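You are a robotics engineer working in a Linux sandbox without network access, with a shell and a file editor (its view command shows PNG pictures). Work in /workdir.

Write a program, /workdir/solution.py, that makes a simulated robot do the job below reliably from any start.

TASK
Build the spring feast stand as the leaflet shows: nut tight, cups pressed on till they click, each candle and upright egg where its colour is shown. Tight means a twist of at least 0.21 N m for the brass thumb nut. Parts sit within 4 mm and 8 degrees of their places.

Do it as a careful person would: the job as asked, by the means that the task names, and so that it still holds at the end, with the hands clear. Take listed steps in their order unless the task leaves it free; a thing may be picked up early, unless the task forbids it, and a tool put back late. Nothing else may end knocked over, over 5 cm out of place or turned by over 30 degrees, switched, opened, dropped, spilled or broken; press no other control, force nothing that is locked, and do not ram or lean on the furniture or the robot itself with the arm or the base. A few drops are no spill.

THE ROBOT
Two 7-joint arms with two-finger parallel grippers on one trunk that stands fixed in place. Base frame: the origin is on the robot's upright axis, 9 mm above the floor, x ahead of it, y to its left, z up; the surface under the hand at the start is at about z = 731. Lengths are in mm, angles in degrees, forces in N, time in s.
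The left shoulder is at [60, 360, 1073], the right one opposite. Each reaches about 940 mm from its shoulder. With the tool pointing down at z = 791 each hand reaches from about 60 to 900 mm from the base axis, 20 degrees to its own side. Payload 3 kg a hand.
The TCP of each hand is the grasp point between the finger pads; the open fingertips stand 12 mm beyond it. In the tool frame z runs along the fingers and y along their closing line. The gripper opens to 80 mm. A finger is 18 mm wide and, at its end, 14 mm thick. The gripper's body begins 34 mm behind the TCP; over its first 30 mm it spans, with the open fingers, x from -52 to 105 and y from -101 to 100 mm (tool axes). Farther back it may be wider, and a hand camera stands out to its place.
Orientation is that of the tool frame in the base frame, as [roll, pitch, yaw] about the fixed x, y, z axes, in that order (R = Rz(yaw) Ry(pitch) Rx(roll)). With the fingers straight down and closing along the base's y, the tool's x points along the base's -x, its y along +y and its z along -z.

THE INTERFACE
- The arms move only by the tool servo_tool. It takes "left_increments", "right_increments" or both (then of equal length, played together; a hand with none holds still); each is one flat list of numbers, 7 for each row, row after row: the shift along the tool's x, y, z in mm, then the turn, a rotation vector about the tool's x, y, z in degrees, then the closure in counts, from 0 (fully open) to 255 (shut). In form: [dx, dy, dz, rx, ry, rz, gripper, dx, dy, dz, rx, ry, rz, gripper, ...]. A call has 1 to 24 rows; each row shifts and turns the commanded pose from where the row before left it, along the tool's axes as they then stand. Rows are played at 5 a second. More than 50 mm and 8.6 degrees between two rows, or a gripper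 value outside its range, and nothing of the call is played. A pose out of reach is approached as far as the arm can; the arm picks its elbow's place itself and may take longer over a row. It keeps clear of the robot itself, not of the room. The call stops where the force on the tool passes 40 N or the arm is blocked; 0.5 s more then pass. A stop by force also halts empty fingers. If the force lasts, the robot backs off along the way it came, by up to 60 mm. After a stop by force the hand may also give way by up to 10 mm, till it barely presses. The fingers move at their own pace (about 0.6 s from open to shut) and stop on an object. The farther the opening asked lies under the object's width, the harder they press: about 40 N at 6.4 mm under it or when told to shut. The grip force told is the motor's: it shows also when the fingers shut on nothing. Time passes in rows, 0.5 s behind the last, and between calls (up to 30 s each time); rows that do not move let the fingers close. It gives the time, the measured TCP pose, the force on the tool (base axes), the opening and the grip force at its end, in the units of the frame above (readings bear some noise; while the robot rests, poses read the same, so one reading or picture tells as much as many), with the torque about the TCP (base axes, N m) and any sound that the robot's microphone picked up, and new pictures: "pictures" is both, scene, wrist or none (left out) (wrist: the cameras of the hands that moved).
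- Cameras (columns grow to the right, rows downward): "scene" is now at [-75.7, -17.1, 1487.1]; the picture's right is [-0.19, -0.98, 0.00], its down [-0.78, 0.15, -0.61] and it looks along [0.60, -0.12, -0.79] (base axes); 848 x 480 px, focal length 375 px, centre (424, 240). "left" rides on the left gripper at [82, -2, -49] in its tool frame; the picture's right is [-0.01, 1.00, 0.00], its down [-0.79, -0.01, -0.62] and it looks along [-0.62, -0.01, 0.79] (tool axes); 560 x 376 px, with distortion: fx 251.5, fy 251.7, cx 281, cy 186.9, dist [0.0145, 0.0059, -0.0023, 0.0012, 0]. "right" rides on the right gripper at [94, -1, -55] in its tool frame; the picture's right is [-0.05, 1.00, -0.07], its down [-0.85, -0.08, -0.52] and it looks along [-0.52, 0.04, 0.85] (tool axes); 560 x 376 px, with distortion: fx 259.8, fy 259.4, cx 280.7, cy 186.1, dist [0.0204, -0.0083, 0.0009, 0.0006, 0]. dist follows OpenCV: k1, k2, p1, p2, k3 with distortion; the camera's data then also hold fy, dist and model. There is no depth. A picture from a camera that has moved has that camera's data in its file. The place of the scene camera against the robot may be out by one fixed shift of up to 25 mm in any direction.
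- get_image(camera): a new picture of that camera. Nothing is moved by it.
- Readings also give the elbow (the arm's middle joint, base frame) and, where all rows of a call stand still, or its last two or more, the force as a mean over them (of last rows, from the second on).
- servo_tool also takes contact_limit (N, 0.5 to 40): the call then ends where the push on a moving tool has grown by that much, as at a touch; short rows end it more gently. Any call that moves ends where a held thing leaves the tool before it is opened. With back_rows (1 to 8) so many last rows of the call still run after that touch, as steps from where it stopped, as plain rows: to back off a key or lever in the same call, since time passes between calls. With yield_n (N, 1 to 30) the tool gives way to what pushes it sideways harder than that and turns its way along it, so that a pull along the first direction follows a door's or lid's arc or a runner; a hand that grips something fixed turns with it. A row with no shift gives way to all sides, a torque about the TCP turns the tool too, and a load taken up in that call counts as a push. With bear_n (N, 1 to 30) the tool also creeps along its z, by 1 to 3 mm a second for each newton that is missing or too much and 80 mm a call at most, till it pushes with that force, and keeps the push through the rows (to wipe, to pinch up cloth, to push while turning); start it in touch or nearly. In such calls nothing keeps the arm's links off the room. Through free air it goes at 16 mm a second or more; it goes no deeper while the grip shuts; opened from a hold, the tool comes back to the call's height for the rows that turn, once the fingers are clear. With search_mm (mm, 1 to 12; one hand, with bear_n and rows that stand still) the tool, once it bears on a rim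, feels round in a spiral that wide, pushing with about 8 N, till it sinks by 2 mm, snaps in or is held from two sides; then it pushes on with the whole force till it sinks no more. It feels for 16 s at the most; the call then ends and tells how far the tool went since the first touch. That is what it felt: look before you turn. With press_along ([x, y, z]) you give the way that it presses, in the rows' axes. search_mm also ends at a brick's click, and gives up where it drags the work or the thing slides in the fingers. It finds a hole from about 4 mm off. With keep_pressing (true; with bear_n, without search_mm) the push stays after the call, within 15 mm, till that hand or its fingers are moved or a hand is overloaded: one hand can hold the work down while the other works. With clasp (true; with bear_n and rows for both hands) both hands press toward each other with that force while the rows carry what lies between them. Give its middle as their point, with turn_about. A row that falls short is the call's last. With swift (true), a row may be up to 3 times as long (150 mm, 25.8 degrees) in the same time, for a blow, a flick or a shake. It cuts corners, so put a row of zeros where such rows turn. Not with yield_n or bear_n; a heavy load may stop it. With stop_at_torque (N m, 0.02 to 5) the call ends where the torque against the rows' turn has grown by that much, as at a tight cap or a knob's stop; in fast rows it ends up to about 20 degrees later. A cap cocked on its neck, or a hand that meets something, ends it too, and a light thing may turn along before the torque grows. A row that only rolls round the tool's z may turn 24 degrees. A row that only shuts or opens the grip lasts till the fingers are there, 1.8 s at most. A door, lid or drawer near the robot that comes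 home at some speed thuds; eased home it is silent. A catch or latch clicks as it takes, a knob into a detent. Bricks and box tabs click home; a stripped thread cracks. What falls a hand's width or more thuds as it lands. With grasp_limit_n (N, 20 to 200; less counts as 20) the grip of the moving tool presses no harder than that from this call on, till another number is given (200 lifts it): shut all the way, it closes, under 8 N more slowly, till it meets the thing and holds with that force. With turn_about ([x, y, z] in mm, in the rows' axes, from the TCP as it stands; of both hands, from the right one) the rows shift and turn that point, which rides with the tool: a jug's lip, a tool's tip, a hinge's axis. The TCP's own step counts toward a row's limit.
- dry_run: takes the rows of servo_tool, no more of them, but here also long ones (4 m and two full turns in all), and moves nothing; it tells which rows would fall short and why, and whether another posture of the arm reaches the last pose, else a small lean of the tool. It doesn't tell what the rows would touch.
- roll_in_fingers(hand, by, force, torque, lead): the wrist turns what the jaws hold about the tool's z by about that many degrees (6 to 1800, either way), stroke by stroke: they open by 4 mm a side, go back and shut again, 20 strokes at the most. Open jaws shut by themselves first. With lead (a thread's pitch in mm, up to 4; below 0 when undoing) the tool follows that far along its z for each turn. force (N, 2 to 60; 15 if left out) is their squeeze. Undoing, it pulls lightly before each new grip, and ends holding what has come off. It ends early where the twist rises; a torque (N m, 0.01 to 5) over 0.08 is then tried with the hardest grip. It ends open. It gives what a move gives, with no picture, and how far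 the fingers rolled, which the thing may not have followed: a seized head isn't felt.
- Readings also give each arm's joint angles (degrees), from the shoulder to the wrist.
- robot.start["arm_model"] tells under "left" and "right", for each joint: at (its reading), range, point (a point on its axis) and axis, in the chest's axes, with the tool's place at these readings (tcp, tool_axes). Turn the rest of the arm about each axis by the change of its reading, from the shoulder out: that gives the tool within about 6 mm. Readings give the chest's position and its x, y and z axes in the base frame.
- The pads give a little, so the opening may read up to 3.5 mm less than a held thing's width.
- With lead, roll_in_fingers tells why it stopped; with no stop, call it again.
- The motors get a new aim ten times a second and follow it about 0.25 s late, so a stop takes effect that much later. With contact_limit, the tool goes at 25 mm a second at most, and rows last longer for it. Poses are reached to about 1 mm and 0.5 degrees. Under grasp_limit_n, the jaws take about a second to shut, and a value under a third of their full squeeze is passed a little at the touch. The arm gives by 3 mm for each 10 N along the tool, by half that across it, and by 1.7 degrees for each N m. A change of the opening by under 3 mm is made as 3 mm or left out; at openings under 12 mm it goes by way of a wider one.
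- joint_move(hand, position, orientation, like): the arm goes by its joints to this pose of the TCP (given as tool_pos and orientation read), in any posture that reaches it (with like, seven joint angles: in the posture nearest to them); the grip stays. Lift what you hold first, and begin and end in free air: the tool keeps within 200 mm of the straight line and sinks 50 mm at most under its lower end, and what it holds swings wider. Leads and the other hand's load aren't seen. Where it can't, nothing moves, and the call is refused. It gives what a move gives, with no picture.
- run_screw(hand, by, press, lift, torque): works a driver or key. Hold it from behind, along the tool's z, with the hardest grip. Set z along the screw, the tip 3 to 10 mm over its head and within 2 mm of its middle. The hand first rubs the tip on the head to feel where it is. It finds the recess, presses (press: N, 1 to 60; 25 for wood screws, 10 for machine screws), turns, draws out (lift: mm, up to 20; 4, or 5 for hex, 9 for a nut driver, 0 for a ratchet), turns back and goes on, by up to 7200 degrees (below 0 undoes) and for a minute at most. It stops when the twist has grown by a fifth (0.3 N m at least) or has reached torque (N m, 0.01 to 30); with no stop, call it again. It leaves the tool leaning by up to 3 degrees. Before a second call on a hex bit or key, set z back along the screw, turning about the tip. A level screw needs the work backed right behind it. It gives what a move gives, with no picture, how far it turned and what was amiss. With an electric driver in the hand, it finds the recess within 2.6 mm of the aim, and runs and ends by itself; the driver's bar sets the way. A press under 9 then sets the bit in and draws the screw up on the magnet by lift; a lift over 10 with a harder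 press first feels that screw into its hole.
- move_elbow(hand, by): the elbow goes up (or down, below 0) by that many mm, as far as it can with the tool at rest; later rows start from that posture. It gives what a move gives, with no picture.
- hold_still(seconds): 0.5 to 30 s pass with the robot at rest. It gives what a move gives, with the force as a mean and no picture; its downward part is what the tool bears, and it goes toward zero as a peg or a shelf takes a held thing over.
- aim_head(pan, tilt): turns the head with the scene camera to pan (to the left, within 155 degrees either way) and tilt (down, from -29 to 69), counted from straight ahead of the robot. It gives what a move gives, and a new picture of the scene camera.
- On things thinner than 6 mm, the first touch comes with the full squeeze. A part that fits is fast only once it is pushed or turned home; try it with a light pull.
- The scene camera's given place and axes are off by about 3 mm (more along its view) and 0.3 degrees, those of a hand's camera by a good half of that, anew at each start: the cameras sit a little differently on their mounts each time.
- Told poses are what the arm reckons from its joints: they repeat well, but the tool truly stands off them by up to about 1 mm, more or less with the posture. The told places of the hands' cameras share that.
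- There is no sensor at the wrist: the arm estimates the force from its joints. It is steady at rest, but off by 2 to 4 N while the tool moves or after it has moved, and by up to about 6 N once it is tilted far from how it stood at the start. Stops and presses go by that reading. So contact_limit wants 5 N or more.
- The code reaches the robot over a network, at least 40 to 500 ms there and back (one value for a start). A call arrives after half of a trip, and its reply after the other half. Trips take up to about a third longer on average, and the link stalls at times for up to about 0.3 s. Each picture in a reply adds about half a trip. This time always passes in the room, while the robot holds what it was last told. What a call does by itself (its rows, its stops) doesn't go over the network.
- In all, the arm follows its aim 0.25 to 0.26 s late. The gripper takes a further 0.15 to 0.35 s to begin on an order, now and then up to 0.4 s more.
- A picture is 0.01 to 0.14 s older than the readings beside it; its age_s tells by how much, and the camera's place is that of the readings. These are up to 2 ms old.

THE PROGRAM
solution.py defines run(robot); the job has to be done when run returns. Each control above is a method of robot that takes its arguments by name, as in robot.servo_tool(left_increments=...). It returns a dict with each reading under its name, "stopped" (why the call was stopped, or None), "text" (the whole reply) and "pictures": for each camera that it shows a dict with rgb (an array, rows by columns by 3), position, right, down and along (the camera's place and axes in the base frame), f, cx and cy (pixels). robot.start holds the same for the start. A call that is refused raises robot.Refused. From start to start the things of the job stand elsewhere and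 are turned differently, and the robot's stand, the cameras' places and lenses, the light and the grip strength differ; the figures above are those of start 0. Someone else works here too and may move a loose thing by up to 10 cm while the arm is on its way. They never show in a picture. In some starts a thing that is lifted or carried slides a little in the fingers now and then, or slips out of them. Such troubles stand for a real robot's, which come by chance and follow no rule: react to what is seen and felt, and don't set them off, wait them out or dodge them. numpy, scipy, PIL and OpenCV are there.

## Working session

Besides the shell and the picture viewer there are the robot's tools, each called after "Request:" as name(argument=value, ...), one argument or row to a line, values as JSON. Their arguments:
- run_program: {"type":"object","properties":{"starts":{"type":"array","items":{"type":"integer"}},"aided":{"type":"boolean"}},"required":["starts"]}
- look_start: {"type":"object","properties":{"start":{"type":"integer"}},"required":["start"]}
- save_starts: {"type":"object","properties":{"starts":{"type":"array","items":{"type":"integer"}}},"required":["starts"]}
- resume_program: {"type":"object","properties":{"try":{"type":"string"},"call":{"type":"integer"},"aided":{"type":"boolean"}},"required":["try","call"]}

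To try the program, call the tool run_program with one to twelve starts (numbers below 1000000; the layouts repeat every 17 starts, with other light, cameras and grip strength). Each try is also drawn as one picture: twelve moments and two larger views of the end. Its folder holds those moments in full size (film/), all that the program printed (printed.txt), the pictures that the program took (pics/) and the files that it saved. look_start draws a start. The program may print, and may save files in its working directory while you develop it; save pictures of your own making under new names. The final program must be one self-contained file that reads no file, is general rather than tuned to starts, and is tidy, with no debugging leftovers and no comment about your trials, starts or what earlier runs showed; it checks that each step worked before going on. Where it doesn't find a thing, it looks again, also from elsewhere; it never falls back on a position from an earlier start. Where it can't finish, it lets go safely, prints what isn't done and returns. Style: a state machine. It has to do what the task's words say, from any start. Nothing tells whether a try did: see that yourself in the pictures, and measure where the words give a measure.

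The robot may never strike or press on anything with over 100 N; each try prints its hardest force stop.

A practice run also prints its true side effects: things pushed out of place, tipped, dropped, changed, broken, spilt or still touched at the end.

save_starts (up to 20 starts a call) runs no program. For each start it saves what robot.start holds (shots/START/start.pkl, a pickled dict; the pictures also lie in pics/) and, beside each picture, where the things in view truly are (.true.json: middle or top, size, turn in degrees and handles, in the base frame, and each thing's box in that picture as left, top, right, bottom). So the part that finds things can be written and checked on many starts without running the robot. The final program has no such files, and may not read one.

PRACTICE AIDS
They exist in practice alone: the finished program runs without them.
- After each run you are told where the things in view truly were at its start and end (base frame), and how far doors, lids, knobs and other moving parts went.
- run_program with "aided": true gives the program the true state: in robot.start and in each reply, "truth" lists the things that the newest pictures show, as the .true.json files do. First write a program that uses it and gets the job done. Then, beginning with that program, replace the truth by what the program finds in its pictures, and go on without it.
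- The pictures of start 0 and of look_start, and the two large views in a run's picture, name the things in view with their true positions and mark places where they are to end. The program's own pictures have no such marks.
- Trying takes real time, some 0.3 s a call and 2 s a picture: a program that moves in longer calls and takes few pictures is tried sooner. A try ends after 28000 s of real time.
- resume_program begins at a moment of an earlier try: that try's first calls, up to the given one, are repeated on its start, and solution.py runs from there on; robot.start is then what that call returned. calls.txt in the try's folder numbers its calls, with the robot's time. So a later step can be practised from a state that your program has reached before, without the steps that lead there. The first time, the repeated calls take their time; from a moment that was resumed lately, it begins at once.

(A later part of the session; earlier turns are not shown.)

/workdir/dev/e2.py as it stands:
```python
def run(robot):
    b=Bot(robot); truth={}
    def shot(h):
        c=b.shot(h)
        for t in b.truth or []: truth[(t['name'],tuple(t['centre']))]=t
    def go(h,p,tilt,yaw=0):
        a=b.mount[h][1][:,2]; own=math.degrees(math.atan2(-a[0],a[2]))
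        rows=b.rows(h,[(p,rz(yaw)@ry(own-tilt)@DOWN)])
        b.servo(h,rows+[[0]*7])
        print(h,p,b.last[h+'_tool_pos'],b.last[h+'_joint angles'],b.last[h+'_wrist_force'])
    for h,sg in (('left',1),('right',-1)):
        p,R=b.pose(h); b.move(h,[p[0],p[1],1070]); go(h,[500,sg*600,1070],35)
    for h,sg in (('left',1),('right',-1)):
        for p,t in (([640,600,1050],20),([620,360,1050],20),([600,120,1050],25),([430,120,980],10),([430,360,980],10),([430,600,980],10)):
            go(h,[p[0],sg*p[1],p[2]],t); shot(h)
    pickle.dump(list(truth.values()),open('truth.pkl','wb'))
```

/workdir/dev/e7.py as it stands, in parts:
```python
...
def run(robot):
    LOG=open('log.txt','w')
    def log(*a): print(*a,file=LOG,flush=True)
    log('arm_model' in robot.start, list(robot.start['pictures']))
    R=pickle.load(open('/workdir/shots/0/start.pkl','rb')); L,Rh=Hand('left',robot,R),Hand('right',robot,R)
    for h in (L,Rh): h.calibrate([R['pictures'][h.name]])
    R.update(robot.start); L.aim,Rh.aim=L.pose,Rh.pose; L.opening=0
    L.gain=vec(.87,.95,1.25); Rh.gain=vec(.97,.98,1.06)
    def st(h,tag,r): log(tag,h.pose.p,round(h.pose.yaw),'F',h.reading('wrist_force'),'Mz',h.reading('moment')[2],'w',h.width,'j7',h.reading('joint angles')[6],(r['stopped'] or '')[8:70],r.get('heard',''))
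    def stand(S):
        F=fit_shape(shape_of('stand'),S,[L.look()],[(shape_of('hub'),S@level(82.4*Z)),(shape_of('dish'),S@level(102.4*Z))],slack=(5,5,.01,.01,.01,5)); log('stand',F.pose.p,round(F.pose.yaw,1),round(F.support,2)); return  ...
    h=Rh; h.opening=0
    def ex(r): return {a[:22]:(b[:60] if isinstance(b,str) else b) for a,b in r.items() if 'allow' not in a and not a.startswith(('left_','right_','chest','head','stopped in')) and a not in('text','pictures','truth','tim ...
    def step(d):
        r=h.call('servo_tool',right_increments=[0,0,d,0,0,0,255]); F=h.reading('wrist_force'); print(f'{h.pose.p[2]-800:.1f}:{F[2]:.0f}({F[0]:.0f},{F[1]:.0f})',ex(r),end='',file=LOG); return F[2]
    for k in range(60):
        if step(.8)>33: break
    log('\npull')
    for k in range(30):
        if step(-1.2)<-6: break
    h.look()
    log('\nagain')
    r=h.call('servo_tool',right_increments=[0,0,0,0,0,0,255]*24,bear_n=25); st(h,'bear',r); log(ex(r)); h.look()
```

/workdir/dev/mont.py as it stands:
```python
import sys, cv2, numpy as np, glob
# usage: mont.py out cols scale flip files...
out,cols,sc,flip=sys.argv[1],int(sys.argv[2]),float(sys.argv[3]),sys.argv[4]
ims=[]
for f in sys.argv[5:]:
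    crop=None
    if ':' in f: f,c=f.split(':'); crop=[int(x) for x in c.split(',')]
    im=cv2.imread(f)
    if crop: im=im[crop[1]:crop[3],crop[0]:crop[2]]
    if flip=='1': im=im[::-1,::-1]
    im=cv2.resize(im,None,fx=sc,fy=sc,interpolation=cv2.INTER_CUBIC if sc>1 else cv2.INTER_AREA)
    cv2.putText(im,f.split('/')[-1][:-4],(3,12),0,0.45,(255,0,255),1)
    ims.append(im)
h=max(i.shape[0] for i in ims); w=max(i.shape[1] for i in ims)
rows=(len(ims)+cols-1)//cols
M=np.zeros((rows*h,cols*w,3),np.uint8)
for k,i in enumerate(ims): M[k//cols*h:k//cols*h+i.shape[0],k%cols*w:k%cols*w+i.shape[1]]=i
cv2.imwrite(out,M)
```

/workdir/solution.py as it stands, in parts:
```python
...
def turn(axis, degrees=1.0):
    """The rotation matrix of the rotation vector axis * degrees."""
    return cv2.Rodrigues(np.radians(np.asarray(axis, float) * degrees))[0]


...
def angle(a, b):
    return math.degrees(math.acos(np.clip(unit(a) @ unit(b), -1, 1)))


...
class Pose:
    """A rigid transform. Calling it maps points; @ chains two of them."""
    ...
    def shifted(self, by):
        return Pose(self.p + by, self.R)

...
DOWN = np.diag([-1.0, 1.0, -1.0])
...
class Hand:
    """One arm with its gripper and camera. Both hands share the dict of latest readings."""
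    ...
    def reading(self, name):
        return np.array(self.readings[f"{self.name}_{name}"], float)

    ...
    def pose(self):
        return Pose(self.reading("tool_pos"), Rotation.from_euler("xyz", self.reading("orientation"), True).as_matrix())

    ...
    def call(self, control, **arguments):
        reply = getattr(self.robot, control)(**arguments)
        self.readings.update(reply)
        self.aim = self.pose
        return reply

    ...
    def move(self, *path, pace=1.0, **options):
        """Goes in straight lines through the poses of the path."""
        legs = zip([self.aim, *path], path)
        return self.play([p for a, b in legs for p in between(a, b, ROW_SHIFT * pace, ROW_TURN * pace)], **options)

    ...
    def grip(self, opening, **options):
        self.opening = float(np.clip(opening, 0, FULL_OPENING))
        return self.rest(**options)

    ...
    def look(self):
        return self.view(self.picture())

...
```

View /workdir/v/a.png

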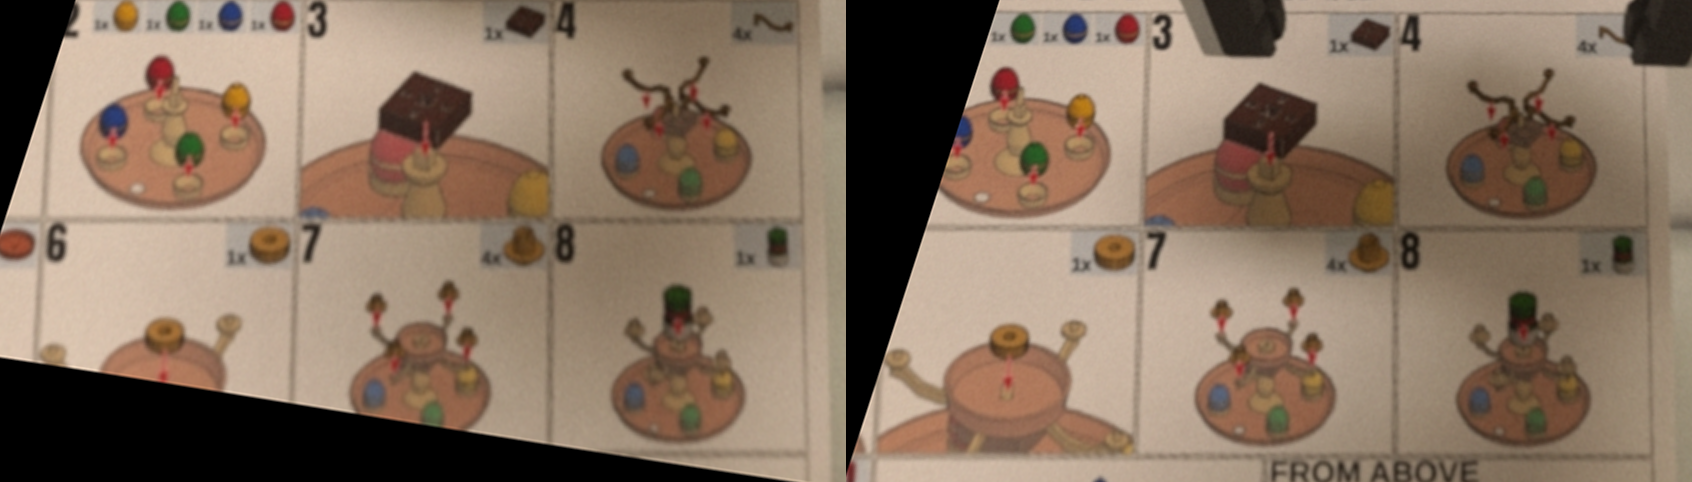

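```bash
cd /workdir && python - <<'E'
s=open('dev/e7.py').read()
a=s.index("    for k in range(60):")
s=s[:a]+'''    for k in range(20):
        if step(-2)<3: break
    h.grip(30); P=h.pose; h.move(P.shifted(24*Z),pace=.3); h.look(); h.grip(0); log('\\ntop')
    for k in range(40):
        if step(1.2)>26: break
    h.look(); step(-25); h.grip(30); h.look(); h.move(P.shifted(10*Z)); h.move(P,contact_limit=6); h.grip(0)
    log('\\npull')
    for k in range(14):
        if step(-1.2)<-6: break
    h.look()
'''
open('dev/e7b.py','w').write(s)
E
cat src/*.py dev/e7b.py > solution.py; tail -2 runs/011_start0/calls.txt
```

```text
267 428.1 s servo_tool
268 428.2 s get_image
```

Request:
resume_program(
  try="011_start0",
  call=267,
)

```text
start 0: the program ran to its end; ended at 472 s after 55 calls; force stops 0; side effects: kh cup0 is still touched; picture: runs/012_start0/film.png
truly, at the start (base frame, mm): copper feast stand middle [446.0, -135.0, 795.0], turned -78.0 degrees; walnut hub block middle [372.0, 144.0, 749.0], turned -91.0 degrees; copper top dish middle [398.0, 239.0, 753.0], turned -64.0 degrees; ribboned wheat pot middle [400.0, 58.0, 783.0], turned -112.0 degrees; brass candle arm middle [719.0, 219.0, 744.0], turned 77.0 degrees; red feast candle middle [502.0, -433.0, 781.0], turned -96.0 degrees; red wooden egg middle [232.0, -415.0, 756.0], turned 89.0 degrees; brass candle arm middle [592.0, 84.0, 752.0], turned -151.0 degrees; blue feast candle middle [521.0, -397.0, 781.0], turned -153.0 degrees; blue wooden egg middle [416.0, -495.0, 767.0], turned 162.0 degrees; brass candle arm middle [595.0, 203.0, 756.0], turned 83.0 degrees; green feast candle middle [497.0, -524.0, 781.0], turned 23.0 degrees; green wooden egg middle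 [426.0, -429.0, 767.0], turned 81.0 degrees; brass candle arm middle [597.0, 2.0, 749.0], turned -14.0 degrees; yellow feast candle middle [516.0, -558.0, 781.0], turned 126.0 degrees; yellow wooden egg middle [506.0, -341.0, 765.0], turned -114.0 degrees
truly, at the end (base frame, mm): copper feast stand middle [446.0, -133.0, 795.0], turned -78.0 degrees; walnut hub block middle [446.0, -132.0, 824.0], turned -75.0 degrees; copper top dish middle [445.0, -133.0, 848.0], turned 100.0 degrees; ribboned wheat pot middle [400.0, 58.0, 783.0], turned -112.0 degrees; brass candle arm middle [461.0, -189.0, 833.0], turned -75.0 degrees; red feast candle middle [502.0, -433.0, 781.0], turned -96.0 degrees; red wooden egg middle [232.0, -415.0, 756.0], turned 89.0 degrees; brass candle arm middle [592.0, 84.0, 752.0], turned -151.0 degrees; blue feast candle middle [521.0, -397.0, 781.0], turned -153.0 degrees; blue wooden egg middle [416.0, -495.0, 767.0], turned 162.0 degrees; brass candle arm middle [595.0, 203.0, 756.0], turned 84.0 degrees; green feast candle middle [497.0, -524.0, 781.0], turned 23.0 degrees; green wooden egg middle [426.0, -429.0, 767.0], turned 81.0 degrees; brass candle arm middle [597.0, 2.0, 749.0], turned -13.0 degrees; yellow feast candle middle [516.0, -558.0, 781.0], turned 126.0 degrees; yellow wooden egg middle [506.0, -341.0, 765.0], turned -114.0 degrees
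```

```bash
cd /workdir && cat runs/012*/log.txt; python dev/mont.py v/a.png 4 2 1 $(ls runs/012*/pics/*.png | tail -4 | sed 's/$/:190,180,390,376/')
```

```text
True []
62.7:20(-1,-6) 63.2:18(-1,-5) 63.8:14(-1,-3) 64.3:12(0,-3) 65.1:7(0,-1) 65.8:4(1,-1) 67.2:4(0,-4) 68.9:3(0,-2) 
top
91.2:0(-0,0) 89.9:-1(-0,-1) 88.5:0(-0,-1) 87.7:0(0,-0) 86.6:2(0,-0) 85.9:3(0,-0) 85.1:4(-0,-1) 84.7:6(-0,-1) 83.9:7(0,-1) 83.0:7(-0,-0) 82.5:8(0,-1) 82.0:9(-0,-1) 81.2:11(-1,0) 80.9:14(-0,0) 80.5:16(-1,-0) 80.4:16(0,-1) 79.9:18(-1,-0) 79.6:21(-1,-1) 79.1:23(-1,-2) 78.5:26(-2,-3) 78.3:27(-1,-3) 91.3:0(0,-1) 
pull
70.2:-1(0,-1) 71.0:-0(-1,-1) 72.1:-1(0,-1) 73.2:-0(0,0) 74.4:-0(0,0) 76.4:0(-0,-0) 77.3:1(0,-0) 78.5:1(-1,-1) 79.4:0(-1,-1) 80.7:0(-1,-1) 81.8:-0(-0,-1) 82.6:-0(0,-1) 84.4:0(-0,0) 85.7:-0(-0,0) 
```

View /workdir/v/a.png

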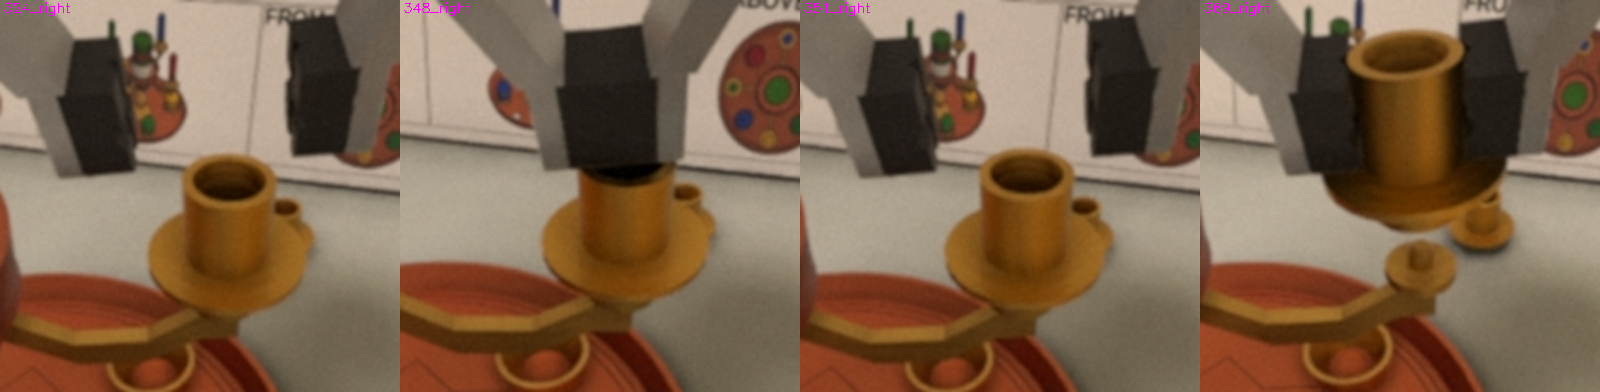

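```bash
cd /workdir && python - <<'E'
s=open('dev/e7.py').read()
a=s.index("    for k in range(60):")
s=s[:a]+'''    def rep(t,r): log(t,h.pose.p,h.reading('wrist_force'),ex(r))
    P=h.pose; P=Pose([*P.p[:2],868],P.R); rep('on',h.move(P,pace=.05))
    N=Pose([465.7,-224.4,868],P.R); rep('nominal',h.move(N,pace=.03))
    for k in range(12):
        if step(2)>24: break
    log()
    for rx,ry in ((6,0),(-12,0),(6,6),(0,-12),(0,6)):
        rep((rx,ry),h.call('servo_tool',right_increments=[0,0,0,rx/12,ry/12,0,255]*12,turn_about=[0,0,24]))
    rep('spin',h.call('servo_tool',right_increments=[0,0,0,0,0,4,255]*24))
    log('\\npull')
    for k in range(24):
        if step(-1.5)<-6: break
    h.look()
'''
open('dev/e7b.py','w').write(s)
E
cat src/*.py dev/e7b.py > solution.py; tail -2 runs/012_start0/calls.txt
```

```text
321 471.6 s servo_tool
322 471.7 s get_image
```

Request:
resume_program(
  try="012_start0",
  call=321,
)

```text
start 0: the program ran to its end; ended at 505 s after 21 calls; force stops 1, the hardest at 41 N; side effects: kh cup0 is still touched; picture: runs/013_start0/film.png
truly, at the start (base frame, mm): copper feast stand middle [446.0, -135.0, 795.0], turned -78.0 degrees; walnut hub block middle [372.0, 144.0, 749.0], turned -91.0 degrees; copper top dish middle [398.0, 239.0, 753.0], turned -64.0 degrees; ribboned wheat pot middle [400.0, 58.0, 783.0], turned -112.0 degrees; brass candle arm middle [719.0, 219.0, 744.0], turned 77.0 degrees; red feast candle middle [502.0, -433.0, 781.0], turned -96.0 degrees; red wooden egg middle [232.0, -415.0, 756.0], turned 89.0 degrees; brass candle arm middle [592.0, 84.0, 752.0], turned -151.0 degrees; blue feast candle middle [521.0, -397.0, 781.0], turned -153.0 degrees; blue wooden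 egg middle [416.0, -495.0, 767.0], turned 162.0 degrees; brass candle arm middle [595.0, 203.0, 756.0], turned 83.0 degrees; green feast candle middle [497.0, -524.0, 781.0], turned 23.0 degrees; green wooden egg middle [426.0, -429.0, 767.0], turned 81.0 degrees; brass candle arm middle [597.0, 2.0, 749.0], turned -14.0 degrees; yellow feast candle middle [516.0, -558.0, 781.0], turned 126.0 degrees; yellow wooden egg middle [506.0, -341.0, 765.0], turned -114.0 degrees
truly, at the end (base frame, mm): copper feast stand middle [450.0, -130.0, 795.0], turned -79.0 degrees; walnut hub block middle [450.0, -130.0, 824.0], turned -76.0 degrees; copper top dish middle [449.0, -130.0, 848.0], turned 100.0 degrees; ribboned wheat pot middle [400.0, 58.0, 783.0], turned -112.0 degrees; brass candle arm middle [464.0, -186.0, 833.0], turned -75.0 degrees; red feast candle middle [502.0, -433.0, 781.0], turned -96.0 degrees; red wooden egg middle [232.0, -415.0, 756.0], turned 89.0 degrees; brass candle arm middle [592.0, 84.0, 752.0], turned -151.0 degrees; blue feast candle middle [521.0, -397.0, 781.0], turned -153.0 degrees; blue wooden egg middle [416.0, -495.0, 767.0], turned 162.0 degrees; brass candle arm middle [595.0, 203.0, 756.0], turned 84.0 degrees; green feast candle middle [497.0, -524.0, 781.0], turned 23.0 degrees; green wooden egg middle [426.0, -429.0, 767.0], turned 81.0 degrees; brass candle arm middle [597.0, 2.0, 749.0], turned -13.0 degrees; yellow feast candle middle [516.0, -558.0, 781.0], turned 126.0 degrees; yellow wooden egg middle [506.0, -341.0, 765.0], turned -114.0 degrees
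```

```bash
cd /workdir && cat runs/013*/log.txt
```

```text
True []
on [ 470.2 -222.8  869.1] [ 0.9 -3.3  2.8] 
nominal [ 465.7 -224.4  868.3] [ 0.4 -1.5  3.9] 
67.4:5(0,-2) 66.3:7(2,-3) 65.0:10(1,-2) 63.9:10(1,-2) 63.3:15(2,-4) 62.8:18(2,-5) 62.4:21(1,-6) 61.8:25(1,-7) 
(6, 0) [ 470.  -222.1  862.4] [ 1.8 -7.2 28.9] 
(-12, 0) [ 470.8 -226.8  861.5] [ 0.3 -4.7 23.3] {'heard': 'snap'}
(6, 6) [ 474.3 -224.2  864.3] [ 0.8 -7.8 29.2] 
(0, -12) [ 471.4 -223.8  867. ] [-1.9 -1.   8.8] {'stopped': 'stopped in row 8 (right hand): the force on the tool passed ', 'stops so far': '1, the hardest at 41 N'}
(0, 6) [ 475.6 -222.8  867. ] [-1.1 -0.5  5.6] {'stops so far': '1, the hardest at 41 N'}
spin [ 474.4 -222.9  864.7] [-2.4  1.8  0.4] {'stops so far': '1, the hardest at 41 N'}

pull
65.1:-2(-1,3) {'stops so far': '1, the hardest at 41 N'}65.6:-4(-1,4) {'stops so far': '1, the hardest at 41 N'}66.6:-5(-1,3) {'stops so far': '1, the hardest at 41 N'}68.2:-6(-1,3) {'stops so far': '1, the hardest at 41 N'}
```

```bash
cd /workdir
python dev/mosaic.py >/dev/null 2>&1
```

```text
(no output)
```

View /workdir/v/a.png

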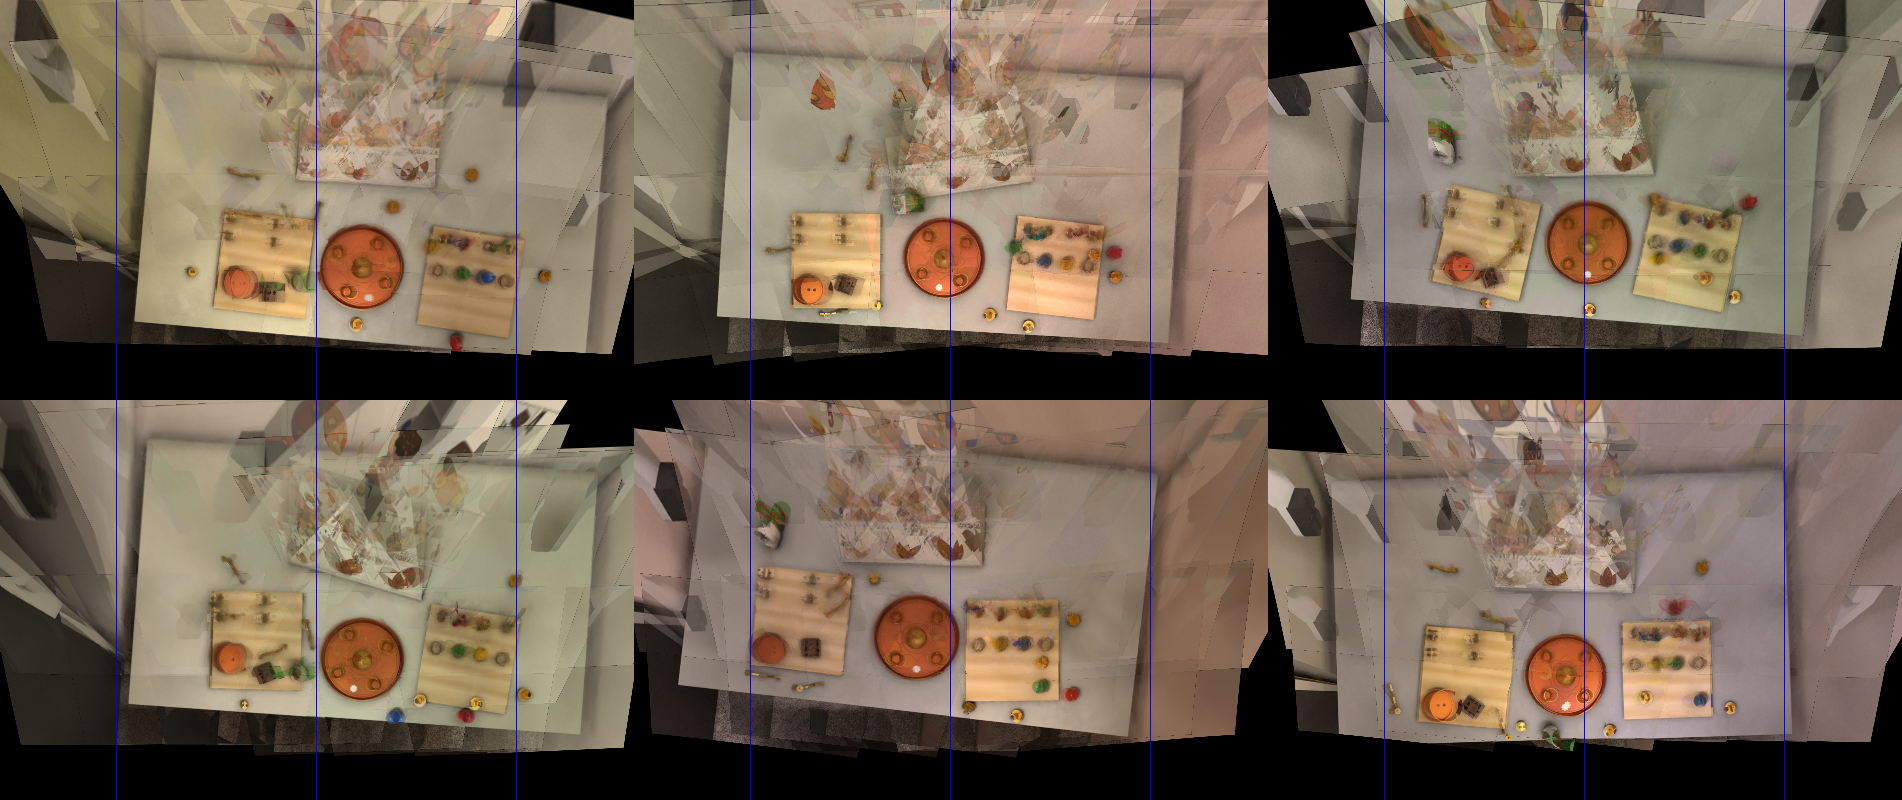

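```bash
cd /workdir && cat > dev/e8.py <<'E'
import pickle
def run(robot):
    R=dict(robot.start); H=[Hand(h,robot,R) for h in('left','right')]; out=[]; T={}
    for h in H: h.move(Pose([*h.pose.p[:2],1090],DOWN))
    for h in H: h.move(Pose([430,370*h.side,1090],DOWN))
    for h in H:
        own=angle(h.mount.R[:,2],Z)
        for x,y,pitch in ((430,370,5),(430,110,5),(400,110,38),(450,370,38)):
            h.move(Pose([x,y*h.side,1090],turn(Y,own-pitch)@DOWN))
            r=robot.get_image(camera=h.name); out.append((h.name,r['pictures'][h.name]))
            tr=r['truth']; tr=tr['things'] if isinstance(tr,dict) and 'things' in tr else tr
            for t in tr: T[(t['name'],round(t['centre'][0]/8),round(t['centre'][1]/8))]=t
    pickle.dump((robot.start,out,list(T.values())),open('survey.pkl','wb'))
E
grep -n truth dev/e2.py; cat src/*.py dev/e8.py > solution.py
```

```text
2:    b=Bot(robot); truth={}
5:        for t in b.truth or []: truth[(t['name'],tuple(t['centre']))]=t
16:    pickle.dump(list(truth.values()),open('truth.pkl','wb'))
```

Request:
run_program(
  starts=[1,11,13,16],
  aided=true,
)

```text
start 1: the program ran to its end; ended at 22 s after 20 calls; force stops 0; side effects: none; picture: runs/014_start1/film.png
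truly, at the start (base frame, mm): copper feast stand middle [475.0, 21.0, 796.0], turned -100.0 degrees; walnut hub block middle [395.0, 315.0, 752.0], turned 70.0 degrees; copper top dish middle [381.0, 420.0, 756.0], turned -121.0 degrees; ribboned wheat pot middle [632.0, 127.0, 761.0], turned -176.0 degrees; brass candle arm middle [718.0, 237.0, 748.0], turned 172.0 degrees; red feast candle middle [546.0, -380.0, 783.0], turned 81.0 degrees; red wooden egg middle [490.0, -485.0, 759.0], turned 120.0 degrees; brass candle arm middle [798.0, 312.0, 748.0], turned 161.0 degrees; blue feast candle middle [538.0, -241.0, 783.0], turned -26.0 degrees; blue wooden egg middle [467.0, -282.0, 769.0], turned -35.0 degrees; brass candle arm middle [498.0, 505.0, 749.0], turned 93.0 degrees; green feast candle middle [541.0, -280.0, 783.0], turned 118.0 degrees; green wooden egg middle [504.0, -190.0, 767.0], turned -53.0 degrees; brass candle arm middle [315.0, 349.0, 748.0], turned 100.0 degrees; yellow feast candle middle [536.0, -441.0, 783.0], turned 33.0 degrees; yellow wooden egg middle [459.0, -346.0, 769.0], turned 87.0 degrees
truly, at the end (base frame, mm): copper feast stand middle [475.0, 21.0, 796.0], turned -100.0 degrees; walnut hub block middle [395.0, 315.0, 752.0], turned 70.0 degrees; copper top dish middle [381.0, 420.0, 756.0], turned -121.0 degrees; ribboned wheat pot middle [632.0, 127.0, 761.0], turned -176.0 degrees; brass candle arm middle [718.0, 237.0, 748.0], turned 172.0 degrees; red feast candle middle [546.0, -380.0, 783.0], turned 81.0 degrees; red wooden egg middle [490.0, -485.0, 759.0], turned 120.0 degrees; brass candle arm middle [798.0, 312.0, 748.0], turned 161.0 degrees; blue feast candle middle [538.0, -241.0, 783.0], turned -26.0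 degrees; blue wooden egg middle [467.0, -282.0, 769.0], turned -35.0 degrees; brass candle arm middle [498.0, 505.0, 749.0], turned 93.0 degrees; green feast candle middle [541.0, -280.0, 783.0], turned 118.0 degrees; green wooden egg middle [504.0, -190.0, 767.0], turned -53.0 degrees; brass candle arm middle [315.0, 349.0, 748.0], turned 100.0 degrees; yellow feast candle middle [536.0, -441.0, 783.0], turned 33.0 degrees; yellow wooden egg middle [459.0, -346.0, 769.0], turned 87.0 degrees

start 11: the program ran to its end; ended at 28 s after 20 calls; force stops 0; side effects: none; picture: runs/014_start11/film.png
truly, at the start (base frame, mm): copper feast stand middle [550.0, 81.0, 807.0], turned -96.0 degrees; walnut hub block middle [401.0, 346.0, 760.0], turned -154.0 degrees; copper top dish middle [424.0, 444.0, 764.0], turned -86.0 degrees; ribboned wheat pot middle [342.0, 172.0, 785.0], turned -89.0 degrees; brass candle arm middle [657.0, 518.0, 755.0], turned 114.0 degrees; red feast candle middle [648.0, -358.0, 793.0], turned -57.0 degrees; red wooden egg middle [749.0, -363.0, 767.0], turned -149.0 degrees; brass candle arm middle [688.0, 190.0, 755.0], turned -79.0 degrees; blue feast candle middle [628.0, -270.0, 793.0], turned 3.0 degrees; blue wooden egg middle [518.0, -90.0, 776.0], turned -115.0 degrees; brass candle arm middle [346.0, 564.0, 755.0], turned 32.0 degrees; green feast candle middle [656.0, -128.0, 793.0], turned 93.0 degrees; green wooden egg middle [558.0, -191.0, 779.0], turned -155.0 degrees; brass candle arm middle [411.0, 268.0, 763.0], turned 69.0 degrees; yellow feast candle middle [649.0, -225.0, 793.0], turned 49.0 degrees; yellow wooden egg middle [555.0, -259.0, 779.0], turned 158.0 degrees
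truly, at the end (base frame, mm): copper feast stand middle [550.0, 81.0, 807.0], turned -96.0 degrees; walnut hub block middle [401.0, 346.0, 760.0], turned -154.0 degrees; copper top dish middle [424.0, 444.0, 764.0], turned -86.0 degrees; ribboned wheat pot middle [342.0, 172.0, 785.0], turned -89.0 degrees; brass candle arm middle [657.0, 518.0, 755.0], turned 114.0 degrees; red feast candle middle [648.0, -358.0, 793.0], turned -57.0 degrees; red wooden egg middle [749.0, -363.0, 767.0], turned -149.0 degrees; brass candle arm middle [688.0, 190.0, 755.0], turned -79.0 degrees; blue feast candle middle [628.0, -270.0, 793.0], turned 3.0 degrees; blue wooden egg middle [518.0, -90.0, 776.0], turned -115.0 degrees; brass candle arm middle [346.0, 564.0, 755.0], turned 32.0 degrees; green feast candle middle [656.0, -128.0, 793.0], turned 93.0 degrees; green wooden egg middle [558.0, -191.0, 779.0], turned -155.0 degrees; brass candle arm middle [411.0, 268.0, 763.0], turned 69.0 degrees; yellow feast candle middle [649.0, -225.0, 793.0], turned 49.0 degrees; yellow wooden egg middle [555.0, -259.0, 779.0], turned 158.0 degrees

start 13: the program ran to its end; ended at 24 s after 20 calls; force stops 0; side effects: none; picture: runs/014_start13/film.png
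truly, at the start (base frame, mm): copper feast stand middle [551.0, -121.0, 810.0], turned -97.0 degrees; walnut hub block middle [422.0, 200.0, 763.0], turned -163.0 degrees; copper top dish middle [475.0, 324.0, 767.0], turned 132.0 degrees; ribboned wheat pot middle [370.0, -64.0, 788.0], turned -4.0 degrees; brass candle arm middle [681.0, 213.0, 767.0], turned -105.0 degrees; red feast candle middle [616.0, -425.0, 796.0], turned 131.0 degrees; red wooden egg middle [490.0, -609.0, 770.0], turned 119.0 degrees; brass candle arm middle [626.0, 391.0, 758.0], turned 174.0 degrees; blue feast candle middle [589.0, -363.0, 796.0], turned -13.0 degrees; blue wooden egg middle [308.0, -497.0, 770.0], turned 33.0 degrees; brass candle arm middle [625.0, 252.0, 767.0], turned -148.0 degrees; green feast candle middle [578.0, -522.0, 796.0], turned 35.0 degrees; green wooden egg middle [503.0, -388.0, 781.0], turned 123.0 degrees; brass candle arm middle [547.0, 140.0, 767.0], turned 113.0 degrees; yellow feast candle middle [594.0, -314.0, 796.0], turned -29.0 degrees; yellow wooden egg middle [508.0, -457.0, 781.0], turned -45.0 degrees
truly, at the end (base frame, mm): copper feast stand middle [551.0, -121.0, 810.0], turned -97.0 degrees; walnut hub block middle [422.0, 200.0, 763.0], turned -163.0 degrees; copper top dish middle [475.0, 324.0, 767.0], turned 132.0 degrees; ribboned wheat pot middle [370.0, -64.0, 788.0], turned -4.0 degrees; brass candle arm middle [681.0, 213.0, 767.0], turned -105.0 degrees; red feast candle middle [616.0, -425.0, 796.0], turned 131.0 degrees; red wooden egg middle [490.0, -609.0, 770.0], turned 119.0 degrees; brass candle arm middle [626.0, 391.0, 758.0], turned 174.0 degrees; blue feast candle middle [589.0, -363.0, 796.0], turned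 -13.0 degrees; blue wooden egg middle [308.0, -497.0, 770.0], turned 33.0 degrees; brass candle arm middle [625.0, 252.0, 767.0], turned -148.0 degrees; green feast candle middle [578.0, -522.0, 796.0], turned 35.0 degrees; green wooden egg middle [503.0, -388.0, 781.0], turned 123.0 degrees; brass candle arm middle [547.0, 140.0, 767.0], turned 113.0 degrees; yellow feast candle middle [594.0, -314.0, 796.0], turned -29.0 degrees; yellow wooden egg middle [508.0, -457.0, 781.0], turned -45.0 degrees

start 16: the program ran to its end; ended at 22 s after 20 calls; force stops 0; side effects: none; picture: runs/014_start16/film.png
truly, at the start (base frame, mm): copper feast stand middle [558.0, -1.0, 793.0], turned -82.0 degrees; walnut hub block middle [531.0, 293.0, 749.0], turned -163.0 degrees; copper top dish middle [551.0, 415.0, 753.0], turned 132.0 degrees; ribboned wheat pot middle [421.0, 312.0, 773.0], turned 90.0 degrees; brass candle arm middle [815.0, 346.0, 744.0], turned -125.0 degrees; red feast candle middle [647.0, -275.0, 780.0], turned -98.0 degrees; red wooden egg middle [720.0, -174.0, 749.0], turned -44.0 degrees; brass candle arm middle [713.0, 512.0, 744.0], turned 137.0 degrees; blue feast candle middle [628.0, -175.0, 780.0], turned -126.0 degrees; blue wooden egg middle [505.0, -170.0, 764.0], turned 135.0 degrees; brass candle arm middle [545.0, 496.0, 744.0], turned 155.0 degrees; green feast candle middle [625.0, -213.0, 780.0], turned 29.0 degrees; green wooden egg middle [550.0, -254.0, 766.0], turned -177.0 degrees; brass candle arm middle [608.0, 207.0, 753.0], turned -89.0 degrees; yellow feast candle middle [655.0, -394.0, 780.0], turned -127.0 degrees; yellow wooden egg middle [560.0, -317.0, 766.0], turned 100.0 degrees
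truly, at the end (base frame, mm): copper feast stand middle [558.0, -1.0, 793.0], turned -82.0 degrees; walnut hub block middle [531.0, 293.0, 749.0], turned -163.0 degrees; copper top dish middle [551.0, 415.0, 753.0], turned 132.0 degrees; ribboned wheat pot middle [421.0, 312.0, 773.0], turned 90.0 degrees; brass candle arm middle [815.0, 346.0, 744.0], turned -125.0 degrees; red feast candle middle [647.0, -275.0, 780.0], turned -98.0 degrees; red wooden egg middle [720.0, -174.0, 749.0], turned -44.0 degrees; brass candle arm middle [713.0, 512.0, 744.0], turned 137.0 degrees; blue feast candle middle [628.0, -175.0, 780.0], turned -126.0 degrees; blue wooden egg middle [505.0, -170.0, 764.0], turned 135.0 degrees; brass candle arm middle [545.0, 496.0, 744.0], turned 155.0 degrees; green feast candle middle [625.0, -213.0, 780.0], turned 29.0 degrees; green wooden egg middle [550.0, -254.0, 766.0], turned -177.0 degrees; brass candle arm middle [608.0, 207.0, 753.0], turned -89.0 degrees; yellow feast candle middle [655.0, -394.0, 780.0], turned -127.0 degrees; yellow wooden egg middle [560.0, -317.0, 766.0], turned 100.0 degrees
```

```bash
cd /workdir; python dev/mont.py v/a.png 4 0.8 1 $(ls runs/014_start16/pics/*t.png | tail -8)
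```

```text
(no output)
```

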